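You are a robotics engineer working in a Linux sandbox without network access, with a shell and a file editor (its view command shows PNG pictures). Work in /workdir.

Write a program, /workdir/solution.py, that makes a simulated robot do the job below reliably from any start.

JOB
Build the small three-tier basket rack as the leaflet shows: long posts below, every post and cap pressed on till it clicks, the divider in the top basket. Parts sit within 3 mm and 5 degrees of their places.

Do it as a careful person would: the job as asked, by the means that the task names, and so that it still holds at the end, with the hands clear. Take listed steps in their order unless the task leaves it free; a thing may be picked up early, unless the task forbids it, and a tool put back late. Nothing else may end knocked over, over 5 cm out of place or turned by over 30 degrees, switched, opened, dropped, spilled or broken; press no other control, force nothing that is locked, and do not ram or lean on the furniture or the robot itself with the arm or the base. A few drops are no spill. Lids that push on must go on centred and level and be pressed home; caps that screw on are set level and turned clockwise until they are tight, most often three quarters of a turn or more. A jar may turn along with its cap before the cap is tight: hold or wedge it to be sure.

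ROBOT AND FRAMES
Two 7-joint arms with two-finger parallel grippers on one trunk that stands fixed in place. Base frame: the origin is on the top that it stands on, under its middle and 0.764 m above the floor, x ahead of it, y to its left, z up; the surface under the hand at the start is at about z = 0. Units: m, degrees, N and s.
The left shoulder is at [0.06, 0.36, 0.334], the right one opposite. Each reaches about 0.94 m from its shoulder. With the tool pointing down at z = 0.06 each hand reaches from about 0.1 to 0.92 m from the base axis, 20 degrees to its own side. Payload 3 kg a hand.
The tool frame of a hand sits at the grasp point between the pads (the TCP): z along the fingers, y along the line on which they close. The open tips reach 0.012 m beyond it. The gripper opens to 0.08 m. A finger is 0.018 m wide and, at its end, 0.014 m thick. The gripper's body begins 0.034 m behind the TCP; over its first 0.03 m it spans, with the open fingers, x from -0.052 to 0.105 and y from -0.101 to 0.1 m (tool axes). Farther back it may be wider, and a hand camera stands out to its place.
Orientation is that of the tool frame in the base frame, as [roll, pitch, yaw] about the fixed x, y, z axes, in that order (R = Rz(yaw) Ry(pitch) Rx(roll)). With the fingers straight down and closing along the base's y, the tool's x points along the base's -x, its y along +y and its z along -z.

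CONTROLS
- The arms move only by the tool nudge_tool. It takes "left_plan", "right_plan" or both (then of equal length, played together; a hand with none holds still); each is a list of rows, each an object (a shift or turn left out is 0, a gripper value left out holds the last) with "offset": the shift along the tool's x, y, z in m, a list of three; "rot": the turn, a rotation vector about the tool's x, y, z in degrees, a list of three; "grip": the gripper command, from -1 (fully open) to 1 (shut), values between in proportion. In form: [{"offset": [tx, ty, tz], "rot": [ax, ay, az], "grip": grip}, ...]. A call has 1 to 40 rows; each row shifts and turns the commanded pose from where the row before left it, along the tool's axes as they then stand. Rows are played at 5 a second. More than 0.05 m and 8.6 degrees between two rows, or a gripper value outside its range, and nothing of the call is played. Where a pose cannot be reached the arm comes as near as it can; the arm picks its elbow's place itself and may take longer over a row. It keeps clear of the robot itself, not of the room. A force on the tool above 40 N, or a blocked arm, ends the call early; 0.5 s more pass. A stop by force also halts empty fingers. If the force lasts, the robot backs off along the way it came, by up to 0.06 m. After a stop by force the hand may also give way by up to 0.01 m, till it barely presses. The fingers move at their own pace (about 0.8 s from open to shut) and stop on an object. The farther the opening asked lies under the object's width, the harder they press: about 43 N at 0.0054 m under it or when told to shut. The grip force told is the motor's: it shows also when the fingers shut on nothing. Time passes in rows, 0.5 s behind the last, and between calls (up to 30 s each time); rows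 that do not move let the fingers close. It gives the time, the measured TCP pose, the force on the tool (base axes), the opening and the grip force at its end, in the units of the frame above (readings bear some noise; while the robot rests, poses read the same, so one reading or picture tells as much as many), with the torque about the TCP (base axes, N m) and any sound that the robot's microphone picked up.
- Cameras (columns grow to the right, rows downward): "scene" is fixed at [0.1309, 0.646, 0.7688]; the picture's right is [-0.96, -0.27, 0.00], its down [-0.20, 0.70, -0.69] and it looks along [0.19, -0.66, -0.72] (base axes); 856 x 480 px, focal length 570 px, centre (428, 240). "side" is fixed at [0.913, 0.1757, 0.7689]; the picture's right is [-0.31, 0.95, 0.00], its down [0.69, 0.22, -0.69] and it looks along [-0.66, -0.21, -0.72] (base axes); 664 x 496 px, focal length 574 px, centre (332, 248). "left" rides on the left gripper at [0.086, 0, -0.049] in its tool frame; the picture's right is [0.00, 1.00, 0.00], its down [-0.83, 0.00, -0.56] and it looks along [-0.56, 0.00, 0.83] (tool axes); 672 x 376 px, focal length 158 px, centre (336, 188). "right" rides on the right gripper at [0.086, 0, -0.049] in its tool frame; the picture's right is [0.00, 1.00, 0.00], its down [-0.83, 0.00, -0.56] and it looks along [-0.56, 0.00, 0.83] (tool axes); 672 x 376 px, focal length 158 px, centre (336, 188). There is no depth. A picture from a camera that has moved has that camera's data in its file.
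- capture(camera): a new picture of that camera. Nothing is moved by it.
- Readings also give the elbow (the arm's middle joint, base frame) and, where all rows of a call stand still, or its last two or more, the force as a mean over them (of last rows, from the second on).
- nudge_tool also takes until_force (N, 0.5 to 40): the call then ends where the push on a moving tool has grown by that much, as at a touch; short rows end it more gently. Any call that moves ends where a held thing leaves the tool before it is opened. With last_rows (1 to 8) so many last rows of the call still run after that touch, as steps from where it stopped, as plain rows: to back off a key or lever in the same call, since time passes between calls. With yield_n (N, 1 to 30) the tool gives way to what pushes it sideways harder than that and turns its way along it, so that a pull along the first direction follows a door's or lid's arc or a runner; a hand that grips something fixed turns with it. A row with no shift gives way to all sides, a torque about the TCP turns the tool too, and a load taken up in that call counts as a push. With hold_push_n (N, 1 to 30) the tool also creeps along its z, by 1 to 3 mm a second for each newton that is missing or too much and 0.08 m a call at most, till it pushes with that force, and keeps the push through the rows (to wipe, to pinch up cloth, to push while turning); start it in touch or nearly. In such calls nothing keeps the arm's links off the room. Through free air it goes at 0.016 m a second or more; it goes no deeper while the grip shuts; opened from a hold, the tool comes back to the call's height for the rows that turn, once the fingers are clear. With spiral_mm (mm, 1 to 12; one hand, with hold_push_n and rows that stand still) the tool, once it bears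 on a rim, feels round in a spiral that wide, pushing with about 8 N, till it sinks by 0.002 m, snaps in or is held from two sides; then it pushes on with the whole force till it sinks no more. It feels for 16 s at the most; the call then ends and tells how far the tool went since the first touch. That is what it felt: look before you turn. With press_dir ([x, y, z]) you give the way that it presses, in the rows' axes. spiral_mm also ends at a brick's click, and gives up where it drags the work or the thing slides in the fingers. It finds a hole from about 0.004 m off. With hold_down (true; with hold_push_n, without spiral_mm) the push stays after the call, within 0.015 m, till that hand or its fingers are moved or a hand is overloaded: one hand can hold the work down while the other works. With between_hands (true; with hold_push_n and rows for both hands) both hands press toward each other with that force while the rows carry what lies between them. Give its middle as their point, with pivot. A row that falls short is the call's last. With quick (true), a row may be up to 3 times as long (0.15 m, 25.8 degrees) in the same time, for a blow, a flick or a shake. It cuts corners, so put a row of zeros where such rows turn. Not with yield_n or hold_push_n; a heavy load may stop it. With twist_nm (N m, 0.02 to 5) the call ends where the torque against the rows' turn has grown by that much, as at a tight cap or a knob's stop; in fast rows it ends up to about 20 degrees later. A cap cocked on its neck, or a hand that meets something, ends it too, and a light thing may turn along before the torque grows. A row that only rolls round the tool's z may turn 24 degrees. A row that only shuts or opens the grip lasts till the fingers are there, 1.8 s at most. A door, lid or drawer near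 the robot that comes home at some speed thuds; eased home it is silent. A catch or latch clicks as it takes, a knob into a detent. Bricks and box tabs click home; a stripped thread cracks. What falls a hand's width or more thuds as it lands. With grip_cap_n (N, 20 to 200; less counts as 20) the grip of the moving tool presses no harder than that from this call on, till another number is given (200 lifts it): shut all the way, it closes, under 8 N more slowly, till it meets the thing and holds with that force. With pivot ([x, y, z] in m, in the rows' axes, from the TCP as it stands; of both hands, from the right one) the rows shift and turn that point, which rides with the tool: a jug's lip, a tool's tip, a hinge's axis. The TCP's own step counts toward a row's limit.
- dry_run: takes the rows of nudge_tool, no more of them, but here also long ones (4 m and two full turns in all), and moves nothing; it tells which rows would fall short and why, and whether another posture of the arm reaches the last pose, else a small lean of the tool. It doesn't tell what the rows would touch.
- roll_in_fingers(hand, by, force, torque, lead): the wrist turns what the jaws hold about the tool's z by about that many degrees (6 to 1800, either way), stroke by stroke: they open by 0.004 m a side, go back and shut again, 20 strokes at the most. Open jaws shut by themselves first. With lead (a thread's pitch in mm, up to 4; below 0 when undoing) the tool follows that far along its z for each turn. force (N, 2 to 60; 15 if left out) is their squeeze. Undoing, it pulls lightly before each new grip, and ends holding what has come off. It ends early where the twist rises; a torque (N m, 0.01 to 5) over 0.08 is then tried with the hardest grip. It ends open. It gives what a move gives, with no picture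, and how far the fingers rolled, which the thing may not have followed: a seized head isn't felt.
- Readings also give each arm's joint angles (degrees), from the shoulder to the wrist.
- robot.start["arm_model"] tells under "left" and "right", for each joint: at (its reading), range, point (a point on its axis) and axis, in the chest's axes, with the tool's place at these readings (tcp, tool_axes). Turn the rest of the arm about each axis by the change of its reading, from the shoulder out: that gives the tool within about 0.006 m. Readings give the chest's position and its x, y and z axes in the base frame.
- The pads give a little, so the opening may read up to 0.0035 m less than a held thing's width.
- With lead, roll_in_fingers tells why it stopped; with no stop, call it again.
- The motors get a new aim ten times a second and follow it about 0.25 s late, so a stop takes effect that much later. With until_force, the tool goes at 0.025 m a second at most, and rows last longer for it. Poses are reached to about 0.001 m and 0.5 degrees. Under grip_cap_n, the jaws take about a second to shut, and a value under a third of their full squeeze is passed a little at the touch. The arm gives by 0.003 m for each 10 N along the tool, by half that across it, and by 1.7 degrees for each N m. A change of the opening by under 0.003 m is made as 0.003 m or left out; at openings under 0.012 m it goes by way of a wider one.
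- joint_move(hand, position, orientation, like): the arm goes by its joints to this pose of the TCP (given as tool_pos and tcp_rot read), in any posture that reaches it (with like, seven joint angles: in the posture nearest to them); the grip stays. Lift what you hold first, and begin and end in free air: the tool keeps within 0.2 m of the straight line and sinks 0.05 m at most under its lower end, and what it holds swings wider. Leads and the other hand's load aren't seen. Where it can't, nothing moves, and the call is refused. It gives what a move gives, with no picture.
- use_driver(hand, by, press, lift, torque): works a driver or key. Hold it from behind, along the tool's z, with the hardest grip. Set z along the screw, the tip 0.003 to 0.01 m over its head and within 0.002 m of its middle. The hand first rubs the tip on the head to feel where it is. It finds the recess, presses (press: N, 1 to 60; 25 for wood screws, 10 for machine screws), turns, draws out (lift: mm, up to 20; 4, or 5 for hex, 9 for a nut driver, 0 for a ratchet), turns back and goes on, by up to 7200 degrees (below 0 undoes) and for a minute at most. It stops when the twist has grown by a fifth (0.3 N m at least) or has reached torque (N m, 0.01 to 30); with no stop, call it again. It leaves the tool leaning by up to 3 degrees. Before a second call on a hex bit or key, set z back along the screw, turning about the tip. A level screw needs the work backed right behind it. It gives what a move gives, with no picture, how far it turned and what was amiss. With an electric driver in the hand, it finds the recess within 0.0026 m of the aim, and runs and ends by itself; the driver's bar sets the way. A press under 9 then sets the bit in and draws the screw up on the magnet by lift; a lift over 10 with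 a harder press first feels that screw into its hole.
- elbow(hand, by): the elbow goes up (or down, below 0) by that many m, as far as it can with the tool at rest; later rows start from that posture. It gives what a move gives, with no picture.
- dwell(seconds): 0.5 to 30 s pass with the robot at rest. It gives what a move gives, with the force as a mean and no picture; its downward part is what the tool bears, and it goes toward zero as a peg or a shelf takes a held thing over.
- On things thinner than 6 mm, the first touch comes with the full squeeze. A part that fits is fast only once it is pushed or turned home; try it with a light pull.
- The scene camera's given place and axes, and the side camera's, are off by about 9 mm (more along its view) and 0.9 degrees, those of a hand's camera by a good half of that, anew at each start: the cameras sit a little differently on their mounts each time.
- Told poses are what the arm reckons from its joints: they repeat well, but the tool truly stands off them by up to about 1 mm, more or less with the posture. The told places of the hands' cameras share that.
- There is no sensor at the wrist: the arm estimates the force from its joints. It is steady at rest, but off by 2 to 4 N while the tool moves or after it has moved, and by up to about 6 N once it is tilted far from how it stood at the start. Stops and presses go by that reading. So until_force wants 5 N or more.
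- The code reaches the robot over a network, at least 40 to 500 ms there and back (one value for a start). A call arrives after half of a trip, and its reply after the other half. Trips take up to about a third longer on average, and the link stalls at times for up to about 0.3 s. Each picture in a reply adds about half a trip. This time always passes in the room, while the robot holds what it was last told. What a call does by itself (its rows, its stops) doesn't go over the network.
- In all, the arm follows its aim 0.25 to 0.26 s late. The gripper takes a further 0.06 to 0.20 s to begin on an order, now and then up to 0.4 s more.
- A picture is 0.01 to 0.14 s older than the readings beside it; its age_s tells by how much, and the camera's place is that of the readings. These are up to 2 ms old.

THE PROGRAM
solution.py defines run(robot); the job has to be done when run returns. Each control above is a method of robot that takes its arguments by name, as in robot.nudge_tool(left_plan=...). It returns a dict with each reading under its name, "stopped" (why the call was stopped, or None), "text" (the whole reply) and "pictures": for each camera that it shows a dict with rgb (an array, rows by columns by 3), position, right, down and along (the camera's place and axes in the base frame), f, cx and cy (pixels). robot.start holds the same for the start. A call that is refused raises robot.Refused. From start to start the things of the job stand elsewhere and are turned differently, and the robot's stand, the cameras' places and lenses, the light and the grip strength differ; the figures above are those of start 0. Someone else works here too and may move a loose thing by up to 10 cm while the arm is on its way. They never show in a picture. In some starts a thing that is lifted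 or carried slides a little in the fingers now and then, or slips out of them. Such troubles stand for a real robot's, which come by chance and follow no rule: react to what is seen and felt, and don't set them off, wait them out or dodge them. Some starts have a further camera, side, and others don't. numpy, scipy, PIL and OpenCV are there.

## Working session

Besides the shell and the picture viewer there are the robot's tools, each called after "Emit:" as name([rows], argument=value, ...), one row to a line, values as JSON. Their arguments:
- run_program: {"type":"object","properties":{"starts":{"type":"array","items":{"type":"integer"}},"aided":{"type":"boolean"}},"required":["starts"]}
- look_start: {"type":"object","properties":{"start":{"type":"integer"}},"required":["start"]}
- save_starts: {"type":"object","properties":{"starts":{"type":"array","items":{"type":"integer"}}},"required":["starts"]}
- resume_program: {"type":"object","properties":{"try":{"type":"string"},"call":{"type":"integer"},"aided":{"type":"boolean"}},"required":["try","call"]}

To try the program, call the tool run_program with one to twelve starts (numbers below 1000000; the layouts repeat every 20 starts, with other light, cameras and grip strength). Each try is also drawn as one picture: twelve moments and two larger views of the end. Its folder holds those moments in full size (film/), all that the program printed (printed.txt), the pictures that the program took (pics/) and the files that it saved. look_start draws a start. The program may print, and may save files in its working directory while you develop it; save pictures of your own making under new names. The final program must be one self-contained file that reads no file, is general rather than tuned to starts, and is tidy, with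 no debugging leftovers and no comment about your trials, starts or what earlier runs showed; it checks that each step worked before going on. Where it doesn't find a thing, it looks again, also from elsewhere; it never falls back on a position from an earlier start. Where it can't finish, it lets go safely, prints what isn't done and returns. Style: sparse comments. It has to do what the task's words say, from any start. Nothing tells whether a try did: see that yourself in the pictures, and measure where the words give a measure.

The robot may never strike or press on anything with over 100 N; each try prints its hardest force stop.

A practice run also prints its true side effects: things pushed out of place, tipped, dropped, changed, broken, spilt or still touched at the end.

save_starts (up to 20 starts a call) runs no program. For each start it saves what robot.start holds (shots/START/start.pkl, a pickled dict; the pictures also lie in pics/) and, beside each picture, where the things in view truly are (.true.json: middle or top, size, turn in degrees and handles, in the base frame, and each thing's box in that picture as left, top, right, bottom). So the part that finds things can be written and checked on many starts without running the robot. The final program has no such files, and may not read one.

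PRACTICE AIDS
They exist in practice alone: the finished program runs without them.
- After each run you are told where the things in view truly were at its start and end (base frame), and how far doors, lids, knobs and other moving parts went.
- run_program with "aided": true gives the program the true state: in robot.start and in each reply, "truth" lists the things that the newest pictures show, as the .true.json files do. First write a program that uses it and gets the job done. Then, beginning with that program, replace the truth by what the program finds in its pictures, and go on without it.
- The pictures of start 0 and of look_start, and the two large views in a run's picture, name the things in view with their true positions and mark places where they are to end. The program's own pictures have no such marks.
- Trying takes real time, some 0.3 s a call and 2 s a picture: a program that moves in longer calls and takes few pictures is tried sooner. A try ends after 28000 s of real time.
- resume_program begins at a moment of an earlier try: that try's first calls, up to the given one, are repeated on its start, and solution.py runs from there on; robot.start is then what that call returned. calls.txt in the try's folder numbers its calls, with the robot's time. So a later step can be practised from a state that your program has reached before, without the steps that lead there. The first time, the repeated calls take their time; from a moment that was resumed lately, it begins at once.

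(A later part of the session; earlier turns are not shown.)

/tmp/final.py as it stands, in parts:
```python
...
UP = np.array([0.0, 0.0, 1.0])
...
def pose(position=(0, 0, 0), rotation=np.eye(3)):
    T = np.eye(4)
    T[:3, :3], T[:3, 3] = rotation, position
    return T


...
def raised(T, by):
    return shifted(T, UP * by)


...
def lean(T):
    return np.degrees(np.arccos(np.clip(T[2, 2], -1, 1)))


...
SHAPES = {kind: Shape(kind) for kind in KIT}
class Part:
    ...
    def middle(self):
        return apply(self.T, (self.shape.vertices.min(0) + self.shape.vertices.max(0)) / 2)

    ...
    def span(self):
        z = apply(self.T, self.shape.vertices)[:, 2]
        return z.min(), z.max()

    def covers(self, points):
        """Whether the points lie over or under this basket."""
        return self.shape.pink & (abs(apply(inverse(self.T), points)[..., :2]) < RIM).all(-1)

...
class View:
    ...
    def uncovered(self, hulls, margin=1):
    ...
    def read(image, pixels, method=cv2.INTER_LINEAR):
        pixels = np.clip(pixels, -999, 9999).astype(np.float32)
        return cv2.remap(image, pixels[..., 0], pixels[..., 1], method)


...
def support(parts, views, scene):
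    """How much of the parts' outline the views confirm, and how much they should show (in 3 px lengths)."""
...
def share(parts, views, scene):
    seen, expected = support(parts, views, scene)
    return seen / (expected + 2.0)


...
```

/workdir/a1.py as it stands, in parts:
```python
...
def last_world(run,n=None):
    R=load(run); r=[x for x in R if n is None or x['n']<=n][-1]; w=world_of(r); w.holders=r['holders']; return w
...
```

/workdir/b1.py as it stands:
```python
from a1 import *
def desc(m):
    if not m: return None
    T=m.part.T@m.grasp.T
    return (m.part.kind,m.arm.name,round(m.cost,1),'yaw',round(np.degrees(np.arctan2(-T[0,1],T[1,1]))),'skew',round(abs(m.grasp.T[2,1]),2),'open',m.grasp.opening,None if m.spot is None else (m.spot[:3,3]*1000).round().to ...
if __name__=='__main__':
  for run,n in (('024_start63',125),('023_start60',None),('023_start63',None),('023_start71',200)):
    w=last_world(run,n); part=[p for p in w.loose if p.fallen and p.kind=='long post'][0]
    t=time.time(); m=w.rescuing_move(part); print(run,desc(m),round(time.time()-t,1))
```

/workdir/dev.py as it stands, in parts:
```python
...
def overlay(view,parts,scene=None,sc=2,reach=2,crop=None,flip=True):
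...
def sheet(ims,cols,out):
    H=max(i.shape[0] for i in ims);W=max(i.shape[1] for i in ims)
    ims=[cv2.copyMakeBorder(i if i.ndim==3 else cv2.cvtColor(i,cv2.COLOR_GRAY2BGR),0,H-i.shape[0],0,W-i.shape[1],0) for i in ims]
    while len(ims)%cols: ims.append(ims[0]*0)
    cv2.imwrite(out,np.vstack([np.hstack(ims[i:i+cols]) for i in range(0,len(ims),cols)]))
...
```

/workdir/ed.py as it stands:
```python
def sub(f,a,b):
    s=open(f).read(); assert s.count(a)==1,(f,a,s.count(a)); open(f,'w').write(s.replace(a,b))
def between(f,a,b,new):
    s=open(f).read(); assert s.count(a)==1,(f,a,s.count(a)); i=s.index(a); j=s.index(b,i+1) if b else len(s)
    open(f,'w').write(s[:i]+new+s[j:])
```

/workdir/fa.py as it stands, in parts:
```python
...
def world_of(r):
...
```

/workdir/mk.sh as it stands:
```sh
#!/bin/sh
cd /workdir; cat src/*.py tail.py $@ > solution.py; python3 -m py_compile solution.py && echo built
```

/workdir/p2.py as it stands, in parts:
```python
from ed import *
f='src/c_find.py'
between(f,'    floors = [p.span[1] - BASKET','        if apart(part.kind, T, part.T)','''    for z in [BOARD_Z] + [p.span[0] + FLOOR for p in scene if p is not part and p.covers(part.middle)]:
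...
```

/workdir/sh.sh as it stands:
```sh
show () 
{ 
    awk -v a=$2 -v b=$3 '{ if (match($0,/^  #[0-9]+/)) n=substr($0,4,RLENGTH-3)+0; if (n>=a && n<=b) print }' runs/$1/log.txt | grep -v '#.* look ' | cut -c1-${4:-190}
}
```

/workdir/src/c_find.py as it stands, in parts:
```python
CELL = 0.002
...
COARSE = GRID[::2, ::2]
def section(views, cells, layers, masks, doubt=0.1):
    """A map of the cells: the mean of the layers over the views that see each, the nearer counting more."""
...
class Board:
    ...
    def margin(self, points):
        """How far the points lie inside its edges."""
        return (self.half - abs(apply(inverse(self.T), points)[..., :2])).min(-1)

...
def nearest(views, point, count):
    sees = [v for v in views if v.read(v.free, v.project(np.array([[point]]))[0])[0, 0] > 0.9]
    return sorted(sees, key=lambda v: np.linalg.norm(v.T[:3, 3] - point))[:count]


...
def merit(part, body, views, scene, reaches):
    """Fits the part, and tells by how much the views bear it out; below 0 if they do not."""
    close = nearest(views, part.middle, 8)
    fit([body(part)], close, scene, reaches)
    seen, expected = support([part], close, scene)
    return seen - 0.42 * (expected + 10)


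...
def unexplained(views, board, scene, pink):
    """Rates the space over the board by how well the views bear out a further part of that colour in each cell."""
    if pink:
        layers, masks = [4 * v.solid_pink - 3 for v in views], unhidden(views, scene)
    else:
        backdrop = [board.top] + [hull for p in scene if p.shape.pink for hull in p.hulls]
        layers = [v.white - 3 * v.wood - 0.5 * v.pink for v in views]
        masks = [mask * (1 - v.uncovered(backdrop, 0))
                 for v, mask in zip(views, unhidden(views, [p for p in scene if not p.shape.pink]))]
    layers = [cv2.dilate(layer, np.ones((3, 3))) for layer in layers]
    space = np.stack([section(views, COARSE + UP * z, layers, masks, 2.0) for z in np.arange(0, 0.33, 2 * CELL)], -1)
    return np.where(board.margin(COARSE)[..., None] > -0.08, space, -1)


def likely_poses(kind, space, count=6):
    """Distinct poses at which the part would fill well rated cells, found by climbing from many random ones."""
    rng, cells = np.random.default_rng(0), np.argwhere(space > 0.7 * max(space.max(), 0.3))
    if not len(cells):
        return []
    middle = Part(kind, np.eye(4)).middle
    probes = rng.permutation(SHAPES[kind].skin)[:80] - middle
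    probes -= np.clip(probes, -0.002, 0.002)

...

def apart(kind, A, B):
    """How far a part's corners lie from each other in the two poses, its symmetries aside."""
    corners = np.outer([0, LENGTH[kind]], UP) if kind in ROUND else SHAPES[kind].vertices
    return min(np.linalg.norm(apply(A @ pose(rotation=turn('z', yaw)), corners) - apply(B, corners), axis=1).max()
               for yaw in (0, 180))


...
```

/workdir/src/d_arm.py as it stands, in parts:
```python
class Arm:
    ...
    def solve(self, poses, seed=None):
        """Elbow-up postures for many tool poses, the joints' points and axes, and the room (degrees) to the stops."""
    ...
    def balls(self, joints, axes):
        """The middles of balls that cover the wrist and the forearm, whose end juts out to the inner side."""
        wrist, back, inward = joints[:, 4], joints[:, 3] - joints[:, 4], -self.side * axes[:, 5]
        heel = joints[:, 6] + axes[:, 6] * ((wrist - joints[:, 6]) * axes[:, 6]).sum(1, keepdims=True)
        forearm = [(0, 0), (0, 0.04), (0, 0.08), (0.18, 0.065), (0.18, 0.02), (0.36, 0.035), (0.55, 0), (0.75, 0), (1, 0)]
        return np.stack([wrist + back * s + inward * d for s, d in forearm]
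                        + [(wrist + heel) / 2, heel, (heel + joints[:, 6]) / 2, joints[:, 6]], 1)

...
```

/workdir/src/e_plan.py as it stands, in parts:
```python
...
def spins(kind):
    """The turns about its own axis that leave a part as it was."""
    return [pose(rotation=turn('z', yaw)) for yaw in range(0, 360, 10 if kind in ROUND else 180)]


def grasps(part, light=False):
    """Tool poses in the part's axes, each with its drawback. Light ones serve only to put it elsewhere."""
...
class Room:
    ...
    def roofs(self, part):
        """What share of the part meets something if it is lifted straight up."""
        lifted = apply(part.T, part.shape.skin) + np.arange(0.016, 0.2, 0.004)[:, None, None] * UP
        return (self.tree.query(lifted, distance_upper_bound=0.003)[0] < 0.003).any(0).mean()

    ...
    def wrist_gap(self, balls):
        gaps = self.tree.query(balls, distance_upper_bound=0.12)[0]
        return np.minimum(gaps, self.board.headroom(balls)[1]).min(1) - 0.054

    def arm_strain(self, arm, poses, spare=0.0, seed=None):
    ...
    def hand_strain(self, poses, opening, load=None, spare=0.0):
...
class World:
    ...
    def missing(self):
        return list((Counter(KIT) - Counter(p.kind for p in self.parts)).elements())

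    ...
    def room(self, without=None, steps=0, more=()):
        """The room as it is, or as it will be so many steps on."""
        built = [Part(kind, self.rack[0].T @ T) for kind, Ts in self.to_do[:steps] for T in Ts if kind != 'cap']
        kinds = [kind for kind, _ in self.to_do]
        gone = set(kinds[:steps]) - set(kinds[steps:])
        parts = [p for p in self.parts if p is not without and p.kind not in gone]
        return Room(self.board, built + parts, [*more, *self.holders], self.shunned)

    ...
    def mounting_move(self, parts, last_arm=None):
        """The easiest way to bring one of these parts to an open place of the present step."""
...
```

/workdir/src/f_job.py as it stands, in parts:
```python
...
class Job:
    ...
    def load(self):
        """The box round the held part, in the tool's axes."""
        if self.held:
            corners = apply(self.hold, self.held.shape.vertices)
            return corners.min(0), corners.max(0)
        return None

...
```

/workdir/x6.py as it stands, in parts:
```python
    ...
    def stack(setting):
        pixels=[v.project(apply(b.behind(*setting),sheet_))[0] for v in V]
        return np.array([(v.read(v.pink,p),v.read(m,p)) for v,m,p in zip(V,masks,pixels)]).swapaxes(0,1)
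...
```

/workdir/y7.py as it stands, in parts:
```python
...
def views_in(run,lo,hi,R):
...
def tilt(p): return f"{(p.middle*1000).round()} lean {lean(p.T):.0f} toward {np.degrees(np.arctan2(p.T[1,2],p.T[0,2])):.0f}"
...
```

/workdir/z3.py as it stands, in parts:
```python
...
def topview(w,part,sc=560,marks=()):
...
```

```bash
cd /workdir && . ./sh.sh; show 025_start75 548 590 170 | grep -v -E "rack \[|^update|^find|parts \[|truth"; echo; show 025_start76 379 390 170 | grep -v -E "rack \[|^update|^find|parts \["; grep -E "truth basket" runs/025_start76/log.txt | head -3;  grep -E "truth basket" runs/025_start74/log.txt | head -3
```

```text
  #548 t882 l1 [355.8 108.6 204.4] F[-1.   4.9 17.5] w14.7   heard: snap
let_go 
  #549 t883 l1 [356.1 108.9 204.6] F[-1.5  2.6  2.9] w14.7   
  #550 t884 l1 [355.9 108.6 203.4] F[-1.4  2.   0.1] w31.7   
  #551 t886 l6 [355.9 109.1 267.2] F[-0.8  0.7 -0.9] w31.7   
  planned in 2 s
take short post [ 254.9 -143.5   50.8] left cost 3.7 yaw -140 pitch 30 lean 0 open 32
  #553 t890 l6 [300.  -31.  224.3] F[-0.8  1.8  2. ] w31.7   
  #554 t892 l5 [ 255.4 -142.8  189.5] F[0.5 2.  1.8] w31.7   
  #555 t893 l4 [ 254.2 -143.   117.3] F[0.1 2.  1.5] w31.7   
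  #557 t895 l1 [ 252.2 -143.8  109.6] F[1.6 1.2 1.4] w31.7   
  #558 t896 l1 [ 251.9 -142.7  109.4] F[2.1 0.7 0.6] w31.7   
  #559 t897 l1 [ 251.2 -143.2  109.2] F[ 0.6  0.8 -0.9] w31.7   
  #560 t900 l12 [ 250.8 -143.6   63.3] F[1.1 1.8 0.5] w31.7 u9  
  #561 t902 l1 [ 250.6 -143.6   63.3] F[1.3 1.8 0.6] w14.7   
  #562 t903 l3 [ 251.  -143.1   93.4] F[-0.7 -0.1 -1.3] w14.7   
mount 
  #563 t904 l5 [ 250.6 -143.4  109.2] F[-0.2  0.3  1. ] w14.7   left hand out of reach, approached as far as the arm can: row 1 (row 1: the arm would meet the other arm; 
  #564 t906 l4 [ 250.6 -143.5  109.1] F[-0.1  0.3  1. ] w14.7   left hand out of reach, approached as far as the arm can: row 1 (row 1: the arm would meet the other arm; 
  #565 t907 l1 [ 252.2 -142.7   93.1] F[-0.9  1.5  0.6] w14.7   
TROUBLE in mount: the left arm falls short
back_off 
  #566 t910 l4 [ 251.8 -142.8  123.3] F[ 0.8  0.5 -0.7] w14.7   left hand out of reach, approached as far as the arm can: row 4 (row 4: the arm would meet the other arm; 
survey 
  #567 t910 l3 [ 251.7 -142.9  123.3] F[ 0.9  0.5 -0.8] w14.7   left hand out of reach, approached as far as the arm can: row 1 (row 1: the arm would meet the other arm; 
  #568 t912 l3 [ 251.7 -142.9  123.2] F[ 0.8  0.4 -0.8] w14.7   left hand out of reach, approached as far as the arm can: row 1 (row 1: the arm would meet the other arm; 
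  #569 t913 l1 [ 251.6 -142.9  123.2] F[ 0.8  0.5 -0.8] w14.7   
TROUBLE in survey: the left arm falls short
back_off 
  #570 t914 l4 [ 251.7 -142.8  124.9] F[ 0.9  0.5 -0.8] w14.7   left hand out of reach, approached as far as the arm can: row 1 (row 1: the arm would meet the other arm; 
survey 
  #571 t915 l2 [ 251.7 -142.9  124.9] F[ 0.9  0.5 -0.9] w14.7   left hand out of reach, approached as far as the arm can: row 1 (row 1: the arm would meet the other arm; 
  #572 t916 l3 [ 251.7 -142.9  124.8] F[ 0.9  0.5 -0.9] w14.7   left hand out of reach, approached as far as the arm can: row 1 (row 1: the arm would meet the other arm; 
  #573 t917 l1 [ 251.7 -142.9  124.8] F[ 0.9  0.4 -1. ] w14.7   
TROUBLE in survey: the left arm falls short
back_off 
  #574 t918 l4 [ 251.7 -142.8  128.7] F[ 0.6 -0.2  0.3] w14.7   left hand out of reach, approached as far as the arm can: row 1 (row 1: the arm would meet the other arm; 
survey 
  #575 t919 l2 [ 251.6 -142.9  128.6] F[ 0.6 -0.1  0.3] w14.7   left hand out of reach, approached as far as the arm can: row 1 (row 1: the arm would meet the other arm; 
  #576 t920 l3 [ 251.6 -142.9  128.6] F[ 0.6 -0.1  0.3] w14.7   left hand out of reach, approached as far as the arm can: row 1 (row 1: the arm would meet the other arm; 
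  #577 t921 l1 [ 251.6 -142.9  128.6] F[0.7 0.  0.3] w14.7   
TROUBLE in survey: the left arm falls short
back_off 
  #578 t924 l4 [ 251.4 -142.9  168.5] F[ 2.3  0.2 -1.4] w14.7   
survey 
  #579 t925 l2 [ 251.2 -142.7  185.8] F[ 1.5 -0.3 -1.5] w14.7   
  #580 t929 l14 [ 279.4 -142.4  223. ] F[-1.4  2.2 -0.2] w14.7  [ -1  82  97 107 -68 104  54] 
  #581 t932 ljoint_move [ 279.8 -142.6  223. ] F[-1.4  1.9 -0.1] w14.7  [ 48  16  19 113  -2  66  13] 
  #582 t936 l14 [ 306.5 -143.1  260.1] F[-0.4 -0.2  0.6] w14.7  [ 51   7  13 121  -2  52  96] 
  sight hold change [-1.5 -0.3  1.1  0.1 -0.3  0.1]
  #584 t939 l9 [ 306.  -142.8  259.4] F[0.  0.8 2.1] w14.7  [ 47   7  17 121  -2  52  36] 
  #585 t942 l9 [ 305.9 -143.   259.8] F[0.7 0.3 0.4] w14.7  [ 43   7  21 121  -3  52 -23] 
  sight hold change [ 0.1  0.1 -0.6 -0.  -0.3 -0. ]
  #587 t945 l9 [ 305.8 -143.1  259.3] F[-0.5  0.5  0.5] w14.7  [ 39   7  25 121  -4  52 -83] 
  #588 t946 ljoint_move [ 305.8 -143.2  259.4] F[-1.4  0.9  0.6] w14.7  [ 46   7  19 121  -3  52 -84] 
  #589 t948 l9 [ 306.4 -143.4  259.7] F[0.7 0.7 2.1] w14.7  [  41    7   23  121   -4   52 -143] 
  sight hold change [ 0.8  0.5 -0.6 -0.2 -0.2 -0.1]
  note lies [('short post', [302, -142, 248], 31), ('short post', [302, -131, 53], 1)]
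put_down 

  #379 t524 r2 [271.7  23.8 269.6] F[ 1.4 -0.7  1.3] w80.0   
  note adopt basket apart 199.2 [-33.8  10.1 -48.1  -5.4   7.7]
  note lies [('basket', [219, -9, 80], 8)]
  truth basket est [219.   -9.1  79.6] axis [ 0.14 -0.02  0.99] true [219. -10.  80.] {'yaw': 176.0, 'tilt': 9}
  planned in 0 s
take basket [ 367.4 -274.8   30.9] right cost 5.0 yaw -180 pitch -0 lean 0 open 38
  #381 t531 r9 [ 367.3 -184.9  142.9] F[ 0.  -0.3  0.5] w37.6  [  34   -8   -2  160  -17   35 -134] 
  #382 t532 rjoint_move [ 367.3 -184.8  143. ] F[0.6 0.7 0.5] w37.6  [  23   -8   10  160  -14   35 -136] 
  #383 t533 r3 [ 366.3 -183.9   79.4] F[0.2 0.4 0.8] w37.6   
  #385 t534 r1 [ 369.3 -187.2   71.1] F[0.4 0.7 2. ] w37.6   
  #386 t537 r9 [ 370.3 -186.3   39.5] F[2.  0.  6.3] w37.6 u9  
  #387 t538 r1 [ 370.  -187.4   38.9] F[ 0.4  0.2 10.2] w37.6   
  #388 t538 r1 [ 369.4 -186.4   39. ] F[ 2.1  0.8 16.9] w37.6   
TROUBLE in take: the right hand met something
back_off 
  #389 t540 r4 [ 367.  -187.    73.4] F[ 1.2 -0.2 -2.1] w37.6   
survey 
  #390 t541 r3 [ 367.3 -184.5  140.1] F[ 1.5  0.6 -0.7] w80.0   
  truth basket est [219.   -9.1  79.6] axis [ 0.14 -0.02  0.99] true [219. -10.  80.] {'yaw': 176.0, 'tilt': 9}
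  truth basket est [221.3  -9.5  81.9] axis [ 0.14 -0.02  0.99] true [219. -10.  80.] {'yaw': 176.0, 'tilt': 9}
  truth basket est [218.5  -8.8  78.9] axis [ 0.16 -0.01  0.99] true [219. -10.  80.] {'yaw': 175.0, 'tilt': 9}
  truth basket est [179.6  13.8 129.2] axis [ 0.97  0.02 -0.23] true [268.  17. 167.] {'yaw': 1.0, 'tilt': 17}
```

```bash
cd /workdir && cat y7.py | head -30; cat > b2.py <<'E'
from b1 import *
w=last_world('025_start76',379)
part=min([p for p in w.loose if p.kind=='basket'],key=lambda p:-p.middle[2]); print(part.middle*1000, w.rack[0].middle*1000, [k for k,_ in w.to_do], w.board.T[:3,3], w.board.half)
kind,slots=w.to_do[0]; targets=[w.rack[0].T@T for T in slots]; room=w.room(part); print('roofs',room.roofs(part))
for arm in w.arms:
    for g in grasps(part):
      for spin in spins('basket'):
        T=part.T@spin@g.T; sh=np.array([raised(T,h) for h in np.arange(0,0.2,0.02)])
        q,j,ax,r=arm.solve(sh)
        if np.isfinite(room.hand_strain(sh,g.opening)).all(): print(arm.name,(T[:3,3]*1000).round(),'yaw',round(np.degrees(np.arctan2(-T[0,1],T[1,1]))),'p',round(np.degrees(np.arcsin(T[2,0]))),'hand',room.hand_strain(sh,g.opening).max().round(1),'room',r.min().round(),q[0].round(),'gap',(room.wrist_gap(arm.balls(j,ax)).min()*1000).round(), room.arm_strain(arm,sh).max().round(1))
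print(desc(w.mounting_move([part])))
sheet([topview(w,part,900)],1,'v/t.png')
E
python3 b2.py 0
```

```text
from fa import *
import re
def views_in(run,lo,hi,R):
    out=[]; L=open(f'runs/{run}/log.txt').read()
    looks=[(int(m[1]),m[2]) for m in re.finditer(r'#(\d+) look (\w+)',L)]
    files=sorted((f for f in glob.glob(f'runs/{run}/pics/*.json') if '000_' not in f and 'true' not in f),key=lambda f:int(os.path.basename(f).split('_')[0]))
    assert len(files)==len(looks),(len(files),len(looks))
    for (n,h),f in zip(looks,files):
        if lo<=n<=hi:
            r=[r for r in R if r['n']>=n][0]; a=[a for a in r['arms'] if a['name']==h][0]
            c=Camera(); vars(c).update(a['camera']); d=json.load(open(f)); d['rgb']=np.array(Image.open(f[:-4]+'png').convert('RGB'))
            w=float(re.findall(r'#%d t\d+ .* w([\d.]+)'%(n-1),L)[0])/1000
            v=View(d,c,w); v.n=n; out.append(v)
    return out
def tilt(p): return f"{(p.middle*1000).round()} lean {lean(p.T):.0f} toward {np.degrees(np.arctan2(p.T[1,2],p.T[0,2])):.0f}"
if __name__=='__main__':
  ims=[]
  for run,lo,hi,close,n in (('022_start0',140,151,162,151),('022_start0',163,173,186,173),('022_start8',146,154,170,154),('022_start8',155,165,170,165),('022_start8',176,186,None,186)):
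    R=load(run); r=[r for r in R if r['n']==n][-1]; w=world_of(r)
    t=[t for t in r['truth'] if t['name']=='post cap' and t.get('tilt',0)>20][0]
    w.loose=[p for p in w.loose if np.linalg.norm(p.middle-t['centre'])>0.05 or p.kind!='cap' or (lean(p.T)<20 and np.linalg.norm(p.middle-t['centre'])>0.015)]
    V=views_in(run,lo,hi,R); print(run,[v.n for v in V],'true',t['centre'],t['yaw'],t['tilt'],w.missing())
    f=find_standing(V,w.board,w.parts,['cap']) or find_fallen(V,w.board,w.parts,['cap'])
    if not f: print('  not found'); continue
    p=f[0]; print('  found',tilt(p)); right_way_up(p,V,w.parts); print('  turned',tilt(p)); bed(p,V,w.parts); print('  bedded',tilt(p))
    if close:
        C=views_in(run,close,close,R); right_way_up(p,C+V[:3],w.parts); bed(p,C+V,w.parts); print('  close',tilt(p)); V=V+C
    ims+=[overlay(v,[p],w.parts+[p],sc=6,crop=(p.middle,22)) for v in V[-4:]]+[np.zeros((10,10,3),np.uint8)]*(4-len(V[-4:]))
  sheet(ims,4,'v/y7.png')
[ 367.56 -278.39   31.47] [267.19 -32.44  44.13] ['basket', 'short post', 'basket', 'cap', 'divider'] [ 0.3  -0.03  0.01] [0.17 0.38]
roofs 0.0
None
```

```bash
cd /workdir && grep -n "def world_of" -A14 *.py | head -30; cat > b3.py <<'E'
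from b1 import *
R=load('025_start76')
for r in R:
    if 360<r['n']<385: print(r['n'],r['tag'],[(k,(T[:3,3]*1000).round(),wh) for k,T,wh in r['parts'] if 'basket' in k])
E
python3 b3.py 0
```

```text
fa.py:2:def world_of(r):
fa.py-3-    st=pickle.load(open('shots/0/start.pkl','rb'))
fa.py-4-    class L: reply=st
fa.py-5-    arms=[]
fa.py-6-    for d in r['arms']:
fa.py-7-        a=Arm.__new__(Arm); vars(a).update(d); a.link=L; a.camera=Camera(); vars(a.camera).update(d['camera']); arms.append(a)
fa.py-8-    w=World(arms); w.board=Board.__new__(Board); vars(w.board).update(r['board']); w.to_do=r['to_do']
fa.py-9-    for (k,T,where),x in zip(r['parts'],r['extra']):
fa.py-10-        p=Part(k,T.copy()); vars(p).update(x); p.where=where; (w.rack if where=='rack' else w.loose).append(p)
fa.py-11-    return w
fa.py-12-if __name__=='__main__':
fa.py-13-  for run,i in (('016_start7',102),('016_start8',104),('016_start11',95),('016_start4',91),('016_start10',88)):
fa.py-14-    r=load(run)[i]; w=world_of(r); T=r['told']@inverse(CAMERA); T[2,3]=0.068 if 'trouble' in r['tag'] else 0.061; a=w.arms[0]
fa.py-15-    q,J,A,room=a.solve([T]); print(run,'leaflet',show(difference(w.board.leaflet,np.eye(4))).round(),'q',q[0].round())
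fa.py-16-    R=w.room()
380 update [('footed basket', array([256., -19.,  60.]), 'rack'), ('basket', array([ 367., -275.,   54.]), 'loose')]
380 find [('footed basket', array([256., -19.,  60.]), 'rack'), ('basket', array([ 367., -275.,   54.]), 'loose'), ('basket', array([222., -10., 102.]), 'loose')]
380 survey [('footed basket', array([256., -19.,  60.]), 'rack'), ('basket', array([ 367., -275.,   54.]), 'loose'), ('basket', array([222., -10., 102.]), 'loose')]
384 take trouble [('footed basket', array([256., -19.,  60.]), 'rack'), ('basket', array([ 369., -278.,   54.]), 'loose'), ('basket', array([222., -10., 102.]), 'loose')]
384 back_off [('footed basket', array([256., -19.,  60.]), 'rack'), ('basket', array([ 369., -278.,   54.]), 'loose'), ('basket', array([222., -10., 102.]), 'loose')]
```

```bash
cd /workdir && sed -i 's/,379)/,380)/' b2.py && python3 b2.py 0
```

```text
[218.99  -9.11  79.6 ] [256.15 -19.4   43.5 ] ['basket', 'short post', 'basket', 'cap', 'divider'] [ 0.3  -0.03  0.01] [0.17 0.38]
roofs 0.0
left [240. -69.  81.] yaw -6 p 0 hand 0.9 room 37.0 [ 51.  19.  16. 136. -17.  38.  76.] gap -6.0 inf
left [131.  -3.  99.] yaw 86 p -1 hand 0.0 room 8.0 [  56.    1.   22.  161.  -11.   17. -186.] gap 62.0 inf
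left [131.  -3.  97.] yaw 86 p 14 hand 0.0 room -15.0 [  47.    4.   34.  169.   13.   -7. -207.] gap 44.0 inf
left [131.  -3.  98.] yaw 86 p -9 hand 0.0 room 12.0 [  58.    3.   21.  156.  -13.   29. -184.] gap 55.0 inf
left [131.  -3.  99.] yaw -94 p 1 hand 0.0 room 12.0 [ 56.   1.  22. 161. -11.  17.  -6.] gap 62.0 inf
left [131.  -3.  97.] yaw -94 p 16 hand 0.0 room 22.0 [ 58.   6.  22. 152. -14.  38.  -2.] gap 46.0 inf
left [131.  -3.  98.] yaw -94 p -7 hand 0.0 room 7.0 [ 58.   2.  19. 166. -10.   5.  -8.] gap 52.0 inf
right [240. -69.  81.] yaw -6 p 0 hand 0.9 room 2.0 [ 36.   6.  34. 164.  67.   0.   8.] gap -6.0 inf
right [131.  -3.  99.] yaw 86 p -1 hand 0.0 room 11.0 [ 56.   1.  22. 163. -10.  16.   2.] gap 62.0 inf
right [131.  -3.  97.] yaw 86 p 14 hand 0.0 room 21.0 [ 58.   5.  21. 153. -10.  37.   3.] gap 44.0 inf
right [131.  -3.  98.] yaw 86 p -9 hand 0.0 room 6.0 [ 57.   1.  17. 167. -23.   3.  11.] gap 55.0 inf
right [131.  -3.  99.] yaw -94 p 1 hand 0.0 room 11.0 [  56.    1.   22.  163.  -10.   16. -178.] gap 62.0 inf
right [131.  -3.  97.] yaw -94 p 16 hand 0.0 room 2.0 [  72.    4.   13.  170.   18.  -10. -200.] gap 46.0 inf
right [131.  -3.  98.] yaw -94 p -7 hand 0.0 room 16.0 [  58.    2.   21.  158.  -10.   27. -178.] gap 52.0 inf
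None
```

View /workdir/v/t.png

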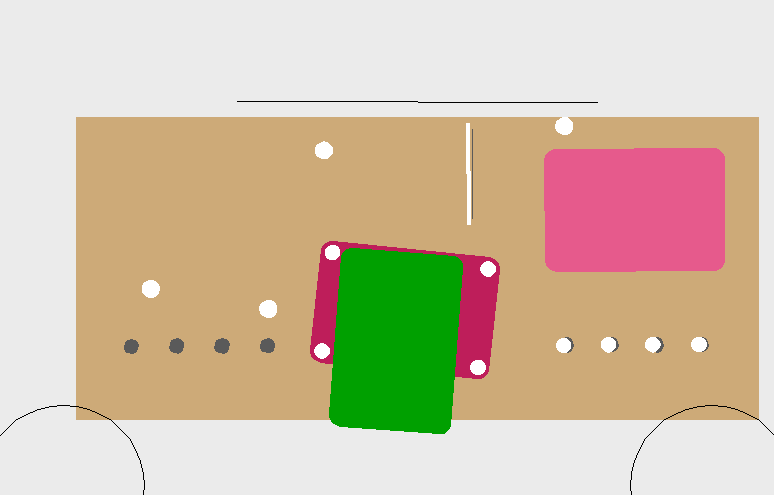

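```bash
cd /workdir && cat > b3.py <<'E'
from b1 import *
from y7 import views_in, tilt
R=load('025_start80')
r=[r for r in R if r['n']<=544 and r['tag']=='survey'][-1]; w=world_of(r)
p=[p for p in w.loose if p.kind=='divider'][0]; print(tilt(p), w.board.margin(p.middle))
V=views_in('025_start80',437,544,R); C=nearest(V,p.middle,8); print(support([p],C,w.parts))
sheet([overlay(v,[p],w.parts,sc=3,crop=(p.middle,60)) for v in C[:8]],4,'v/t.png')
E
python3 b3.py 0
```

```text
Traceback (most recent call last):
  File "/workdir/b3.py", line 5, in <module>
    p=[p for p in w.loose if p.kind=='divider'][0]; print(tilt(p), w.board.margin(p.middle))
      ~~~~~~~~~~~~~~~~~~~~~~~~~~~~~~~~~~~~~~~~~^^^
IndexError: list index out of range
```

View /workdir/v/t.png

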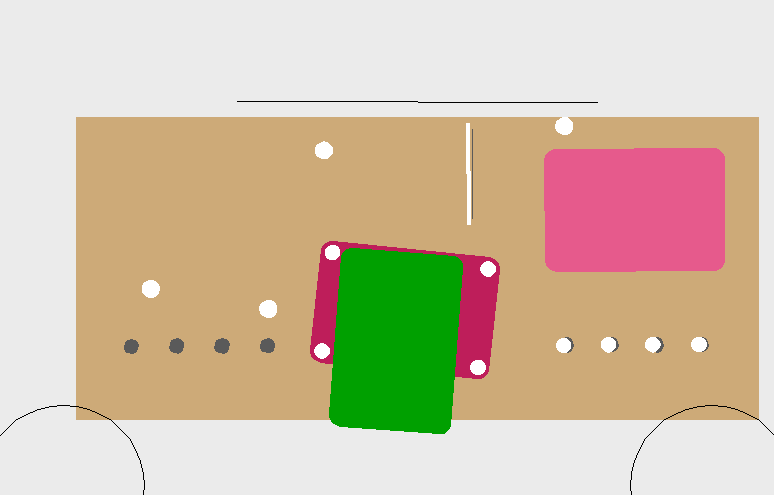

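```bash
cd /workdir && sed -i "s/r\['n'\]<=544/r['n']<=548/; s/437,544/437,546/" b3.py && python3 b3.py 0
```

```text
[291. 424.  17.] lean 75 toward 90 -0.026182960447319714
(np.float64(125.39219952979407), np.float64(295.76530446797767))
```

View /workdir/v/t.png

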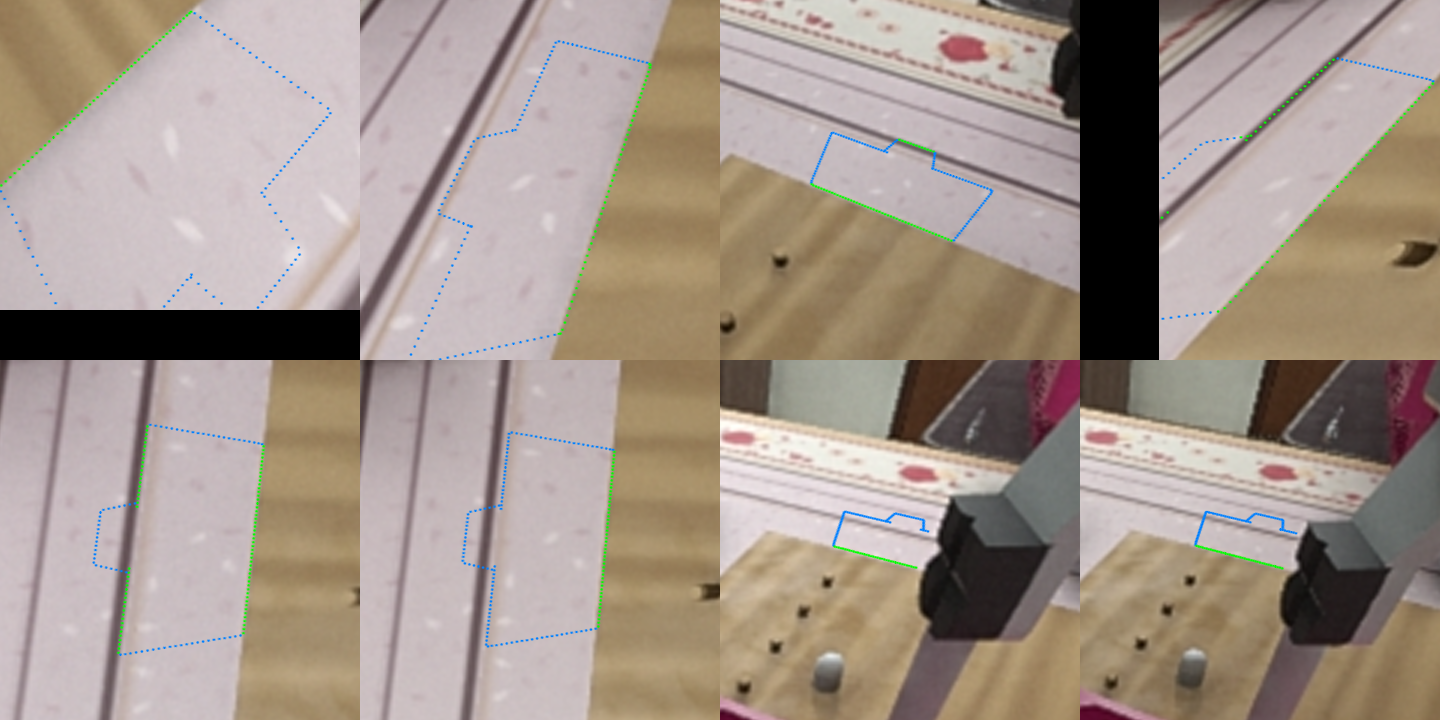

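```bash
cd /workdir && cat > b4.py <<'E'
from b1 import *
from y7 import views_in, tilt
CASES=[('025_start74',634,655),('025_start76',363,380),('025_start80',348,365),('025_start77',725,738),('025_start83',330,345),('025_start72',314,330),('025_start79',387,402),('025_start75',299,318)]
def case(run,lo,hi):
    R=load(run); r=[r for r in R if r['n']>=lo and r['tag']=='update'][0]; w=world_of(r); w.holders=r['holders']
    V=views_in(run,lo,r['n'],R)
    known=[p.middle for p in w.parts if p.kind=='basket']
    t=[t for t in r['truth'] if t['name']=='small basket' and all(np.linalg.norm(k-t['centre'])>0.02 for k in known)]
    return w,V,t[0] if t else None
if __name__=='__main__':
  for c in CASES:
    w,V,t=case(*c); print(c[0],len(V),w.missing(),t and (t['centre'],t['yaw'],t['tilt']))
    t0=time.time(); space=unexplained(V,w.board,w.parts,True)
    for T in likely_poses('basket',space):
        p=Part('basket',T); a=tilt(p); m=merit(p,adrift,V,w.parts,(8,8,5,3,2)); print('   ',a,'->',tilt(p),round(m),round(share([p],V,w.parts),2))
    print('   ',round(time.time()-t0),'s')
E
python3 b4.py 0
```

```text
025_start74 3 ['basket'] ([0.268, 0.017, 0.167], 1.0, 17)
    [200.  18. 120.] lean 73 toward -165 -> [198.  18. 118.] lean 74 toward -166 -28 0.3
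    [184.  14. 138.] lean 106 toward 3 -> [180.  14. 130.] lean 103 toward 1 0 0.43
    [179.  11. 129.] lean 103 toward 10 -> [180.  14. 129.] lean 103 toward 1 1 0.44
    [186.  15. 135.] lean 103 toward -5 -> [180.  14. 130.] lean 103 toward 1 -3 0.42
    [183.  15. 115.] lean 99 toward -6 -> [189.  15. 130.] lean 98 toward -1 -11 0.39
    [203.  22. 121.] lean 76 toward -158 -> [194.  20. 112.] lean 76 toward -161 -31 0.29
    2 s
025_start76 3 ['basket'] ([0.219, -0.01, 0.08], 176.0, 9)
    [209.   6.  97.] lean 141 toward -72 -> [212.   4.  99.] lean 154 toward -80 -9 0.4
    [206. -16. 102.] lean 160 toward 42 -> [212. -10. 106.] lean 175 toward 7 22 0.52
    [221. -10.  79.] lean 7 toward 18 -> [219.  -9.  80.] lean 8 toward -9 102 0.88
    [210.  -9.  70.] lean 27 toward -145 -> [210.  -8.  65.] lean 26 toward -148 -28 0.3
    [209. -21.  88.] lean 62 toward -95 -> [211. -25.  90.] lean 60 toward -99 -46 0.2
    [200. -18.  96.] lean 150 toward 32 -> [211. -11. 104.] lean 173 toward 30 20 0.51
    2 s
025_start80 3 ['basket', 'divider'] ([0.468, 0.006, 0.064], -7.0, 24)
    [473.   7.  66.] lean 44 toward 64 -> [472.   6.  77.] lean 38 toward 67 -35 0.32
    [475.  13.  62.] lean 44 toward 65 -> [476.  12.  72.] lean 41 toward 69 -34 0.31
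    [481.  15.  84.] lean 131 toward -123 -> [481.  15.  83.] lean 133 toward -118 -19 0.36
    [475.   8.  59.] lean 36 toward 64 -> [475.   5.  67.] lean 29 toward 76 16 0.48
    [481.  16.  80.] lean 140 toward -127 -> [479.  14.  85.] lean 154 toward -123 -2 0.43
    [457.  -3.  75.] lean 68 toward 62 -> [457.   0.  76.] lean 63 toward 62 -33 0.32
    2 s
025_start77 3 ['basket'] ([0.297, -0.096, 0.197], -84.0, 51)
    [ 301. -149.  165.] lean 69 toward -130 -> [ 305. -150.  166.] lean 69 toward -130 -38 0.25
    [ 283. -133.  192.] lean 98 toward 25 -> [ 281. -134.  189.] lean 99 toward 22 -47 0.2
    [ 297. -142.  165.] lean 72 toward -143 -> [ 301. -142.  167.] lean 71 toward -139 -40 0.23
    [ 304. -141.  171.] lean 70 toward -136 -> [ 305. -141.  170.] lean 69 toward -140 -29 0.28
    [ 300. -160.  149.] lean 69 toward -127 -> [ 302. -161.  147.] lean 69 toward -129 -41 0.21
    [298. -94. 185.] lean 46 toward 56 -> [297. -97. 197.] lean 51 toward 52 96 0.77
    2 s
025_start83 3 ['basket'] ([0.321, 0.031, 0.089], -89.0, 58)
    [322.  30.  87.] lean 57 toward -170 -> [321.  31.  89.] lean 58 toward -169 88 0.85
    [325.  34.  71.] lean 57 toward -160 -> [323.  34.  83.] lean 56 toward -166 24 0.55
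    [296.  25. 103.] lean 118 toward 9 -> [294.  27. 101.] lean 119 toward 9 -40 0.25
    [302.  27.  97.] lean 110 toward 7 -> [306.  31.  94.] lean 104 toward 7 -11 0.38
    [328.  36.  66.] lean 56 toward -158 -> [327.  37.  79.] lean 57 toward -161 5 0.46
    [309.  25.  95.] lean 104 toward 4 -> [308.  31.  93.] lean 103 toward 7 -10 0.39
    2 s
025_start72 3 ['basket', 'cap', 'cap'] ([0.292, 0.202, 0.039], -174.0, 4)
    [294. 204.  62.] lean 149 toward -105 -> [292. 206.  54.] lean 161 toward -98 25 0.53
    [293. 209.  58.] lean 150 toward -101 -> [292. 206.  54.] lean 161 toward -98 23 0.52
    [293. 209.  57.] lean 155 toward -102 -> [292. 206.  54.] lean 161 toward -98 22 0.52
    [294. 201.  39.] lean 13 toward 71 -> [291. 203.  39.] lean 5 toward 2 141 0.86
    [292. 209.  48.] lean 156 toward -76 -> [292. 206.  54.] lean 161 toward -98 19 0.5
    [284. 223.  56.] lean 41 toward 89 -> [290. 219.  67.] lean 43 toward 87 -49 0.25
    2 s
025_start79 3 ['basket', 'cap'] ([0.326, 0.301, 0.044], -85.0, 9)
    [326. 308.  60.] lean 159 toward -84 -> [329. 307.  72.] lean 165 toward -114 68 0.61
    [328. 302.  39.] lean 10 toward 126 -> [326. 302.  45.] lean 9 toward 52 192 0.96
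    [326. 300.  40.] lean 15 toward 50 -> [326. 302.  45.] lean 9 toward 52 192 0.96
    [337. 309.  63.] lean 149 toward -160 -> [330. 307.  69.] lean 162 toward -147 10 0.45
    [328. 306.  65.] lean 169 toward -110 -> [329. 307.  72.] lean 165 toward -115 68 0.61
    [322. 308.  61.] lean 157 toward -51 -> [325. 306.  68.] lean 170 toward -59 50 0.55
    2 s
025_start75 3 ['basket'] ([0.392, 0.305, 0.032], 111.0, 0)
    [400. 311.  56.] lean 156 toward -152 -> [397. 308.  47.] lean 168 toward -155 -27 0.36
    [392. 312.  50.] lean 165 toward -77 -> [391. 304.  69.] lean 179 toward 35 139 0.77
    [392. 305.  27.] lean 3 toward 30 -> [392. 305.  33.] lean 0 toward 11 186 0.96
    [396. 307.  53.] lean 164 toward -135 -> [396. 307.  50.] lean 169 toward -157 7 0.45
    [393. 313.  54.] lean 165 toward -104 -> [395. 307.  50.] lean 168 toward -152 12 0.46
    [389. 314.  50.] lean 169 toward -53 -> [391. 304.  69.] lean 179 toward 35 139 0.77
    2 s
```

```bash
cd /workdir && python3 - <<'E'
from ed import *
sub('src/c_find.py','''        masks = [mask * (1 - v.uncovered(backdrop, 0))
''','''        masks = [mask * cv2.erode(1 - v.uncovered(backdrop, 0), np.ones((5, 5)))
''')
sub('src/c_find.py','''    space = np.stack([section(views, COARSE + UP * z, layers, masks, 2.0) for z in np.arange(0, 0.33, 2 * CELL)], -1)
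    return np.where(board.margin(COARSE)[..., None] > -0.08, space, -1)
''','''    heights = np.arange(0, 0.33, 2 * CELL)
    space = np.stack([section(views, COARSE + UP * z, layers, masks, 2.0) for z in heights], -1)
    for basket in [p for p in scene if pink and p.shape.pink]:
        space[basket.covers(COARSE)[..., None] & (heights < basket.span[1] - 0.005)] -= 0.5
    return np.where(board.margin(COARSE)[..., None] > -0.08, space, -1)
''')
between('src/c_find.py','def likely_poses','def apart','''def likely_poses(kind, space, most_lean=180):
    """Distinct poses at which the part would fill well rated cells, found by climbing from many random ones."""
    rng, cells = np.random.default_rng(0), np.argwhere(space > 0.7 * max(space.max(), 0.3))
    if not len(cells):
        return []
    middle = Part(kind, np.eye(4)).middle
    probes = rng.permutation(SHAPES[kind].skin)[:80] - middle
    probes -= np.clip(probes, -0.002, 0.002)

    def rate(places, turns):
        points = places[:, None] + probes @ turns.transpose(0, 2, 1) - COARSE[0, 0]
        rating = ndimage.map_coordinates(space, points.transpose(2, 0, 1) / (2 * CELL), order=1, cval=-1).mean(1)
        return rating - (turns[:, 2, 2] < np.cos(np.radians(most_lean)))

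    turns = Rotation.from_euler('zyz', rng.random((20000, 3)) * (360, most_lean, 360), degrees=True).as_matrix()
    places = COARSE[0, 0] + rng.choice(cells, len(turns)) * 2 * CELL - (turns @ rng.choice(probes, len(turns))[..., None])[..., 0]
    rating = rate(places, turns)
    for step in np.geomspace(1, 0.05, 150):
        best = np.argsort(-rating)[:400]
        places, turns, rating = places[best], turns[best], rating[best]
        moved = places + rng.normal(size=places.shape) * 0.008 * step
        turned = Rotation.from_rotvec(rng.normal(size=places.shape) * 0.15 * step).as_matrix() @ turns
        new = rate(moved, turned)
        better = new > rating
        places[better], turns[better], rating[better] = moved[better], turned[better], new[better]
    poses = []
    for i in np.argsort(-rating):
        T = pose(places[i] - turns[i] @ middle, turns[i])
        if rating[i] > 0.03 and len(poses) < 6 and all(apart(kind, T, other) > 0.015 for other in poses):
            poses.append(T)
    return poses


''')
E
./mk.sh; cat >> b4.py <<'E'
E
python3 - <<'E'
s=open('/workdir/b4.py').read()
i=s.index("    for T in likely_poses")
s=s[:i]+'''    for most in (12,30,55,100):
      out=[]
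      for T in likely_poses('basket',space,most):
        p=Part('basket',T); m=merit(p,adrift,V,w.parts,(8,8,5,3,2)); out.append(f"{np.linalg.norm(p.middle-t['centre'])*1000:.0f}mm/{lean(p.T):.0f}:{m:.0f}")
      print('   ',most,out)
    print('   ',round(time.time()-t0),'s')
'''
open('/workdir/b4.py','w').write(s)
E
python3 b4.py 0
```

```text
built
025_start74 3 ['basket'] ([0.268, 0.017, 0.167], 1.0, 17)
    12 ['2mm/16:77', '2mm/16:77', '21mm/4:-14', '21mm/10:-19', '22mm/3:2', '26mm/3:-27']
    30 ['2mm/16:77', '15mm/28:-20', '2mm/16:77', '17mm/23:-1', '19mm/30:-30', '2mm/16:77']
    55 ['77mm/54:-29', '61mm/56:-24', '92mm/56:-7', '94mm/56:-3', '79mm/53:-21', '73mm/54:-50']
    100 ['84mm/74:-18', '67mm/96:-12', '94mm/67:-24', '90mm/66:-31', '99mm/69:-38', '97mm/69:-31']
    7 s
025_start76 3 ['basket'] ([0.219, -0.01, 0.08], 176.0, 9)
    12 ['1mm/8:102', '1mm/8:102', '1mm/8:102', '1mm/8:102', '1mm/8:102', '1mm/8:102']
    30 ['17mm/26:-26', '1mm/8:102', '1mm/8:102', '1mm/8:102', '6mm/10:-11', '19mm/19:-8']
    55 ['47mm/53:-25', '17mm/27:-26', '30mm/40:-40', '1mm/8:102', '29mm/44:-47', '1mm/8:102']
    100 ['48mm/54:-27', '52mm/55:-43', '41mm/63:-67', '39mm/65:-55', '17mm/26:-26', '27mm/40:-33']
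    7 s
025_start80 3 ['basket', 'divider'] ([0.468, 0.006, 0.064], -7.0, 24)
    12 ['14mm/19:31', '10mm/19:43', '2mm/23:85', '17mm/16:8', '10mm/15:8', '1mm/24:91']
    30 ['8mm/24:56', '8mm/26:-2', '8mm/24:56', '9mm/19:43', '8mm/24:55', '22mm/24:13']
    55 ['12mm/36:-23', '11mm/43:-38', '8mm/25:55', '7mm/30:2', '13mm/49:-18', '10mm/36:-24']
    100 ['13mm/36:-30', '10mm/43:-39', '18mm/64:-30', '11mm/60:-46', '11mm/59:-41', '8mm/24:55']
    7 s
025_start77 3 ['basket'] ([0.297, -0.096, 0.197], -84.0, 51)
    12 ['41mm/17:-22', '39mm/18:-52', '43mm/15:-28', '44mm/13:-16', '52mm/12:-5', '50mm/11:-14']
    30 ['18mm/31:-26', '22mm/28:-33', '31mm/22:-37', '29mm/31:-19', '31mm/24:-38', '43mm/24:-10']
    55 ['1mm/51:95', '1mm/51:95', '1mm/51:96', '10mm/41:-7', '5mm/48:32', '17mm/32:-22']
    100 ['63mm/68:-37', '65mm/61:-60', '81mm/64:-36', '84mm/67:-49', '1mm/51:96', '67mm/61:-51']
    7 s
025_start83 3 ['basket'] ([0.321, 0.031, 0.089], -89.0, 58)
    12 ['32mm/14:-28', '277mm/7:-9', '305mm/10:-5', '35mm/11:7', '282mm/8:-15', '287mm/18:-11']
    30 ['287mm/17:-5', '31mm/19:-29', '291mm/20:-12', '295mm/33:-9', '296mm/17:-9', '293mm/30:-4']
    55 ['0mm/58:88', '0mm/58:88', '0mm/58:88', '267mm/42:-12', '29mm/19:-23', '302mm/14:-2']
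    100 ['0mm/58:88', '0mm/58:88', '0mm/58:88', '271mm/44:-16', '0mm/58:88', '303mm/17:-8']
    6 s
025_start72 3 ['basket', 'cap', 'cap'] ([0.292, 0.202, 0.039], -174.0, 4)
    12 ['1mm/5:140', '1mm/5:140', '1mm/5:140', '1mm/5:141', '1mm/5:140', '1mm/5:141']
    30 ['1mm/5:141', '1mm/5:140', '1mm/5:141', '1mm/5:141', '1mm/5:140', '1mm/5:141']
    55 ['1mm/5:140', '1mm/5:141', '1mm/5:141', '1mm/5:140', '29mm/46:-60', '28mm/40:-49']
    100 ['1mm/5:141', '1mm/5:141', '1mm/5:140', '1mm/5:140', '6mm/7:13', '28mm/41:-56']
    7 s
025_start79 3 ['basket', 'cap'] ([0.326, 0.301, 0.044], -85.0, 9)
    12 ['1mm/9:192', '1mm/9:192', '1mm/9:192', '1mm/9:192', '1mm/9:192', '1mm/9:192']
    30 ['1mm/9:192', '1mm/9:192', '1mm/9:192', '1mm/9:192', '1mm/9:192', '1mm/9:192']
    55 ['1mm/9:192', '1mm/9:192', '1mm/9:192', '1mm/9:192', '1mm/9:192', '1mm/9:192']
    100 ['1mm/9:192', '1mm/9:192', '1mm/9:192', '1mm/9:192', '1mm/9:192', '1mm/9:192']
    7 s
025_start75 3 ['basket'] ([0.392, 0.305, 0.032], 111.0, 0)
    12 ['1mm/0:186', '1mm/0:186', '1mm/0:186', '1mm/0:186', '1mm/0:186', '1mm/0:186']
    30 ['1mm/0:186', '1mm/0:186', '1mm/0:186', '1mm/0:186', '1mm/0:186', '1mm/0:186']
    55 ['1mm/0:186', '1mm/0:186', '1mm/0:186', '1mm/0:186', '1mm/0:186', '1mm/0:186']
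    100 ['1mm/0:186', '1mm/0:186', '1mm/0:186', '1mm/0:186', '1mm/0:186', '1mm/0:186']
    7 s
```

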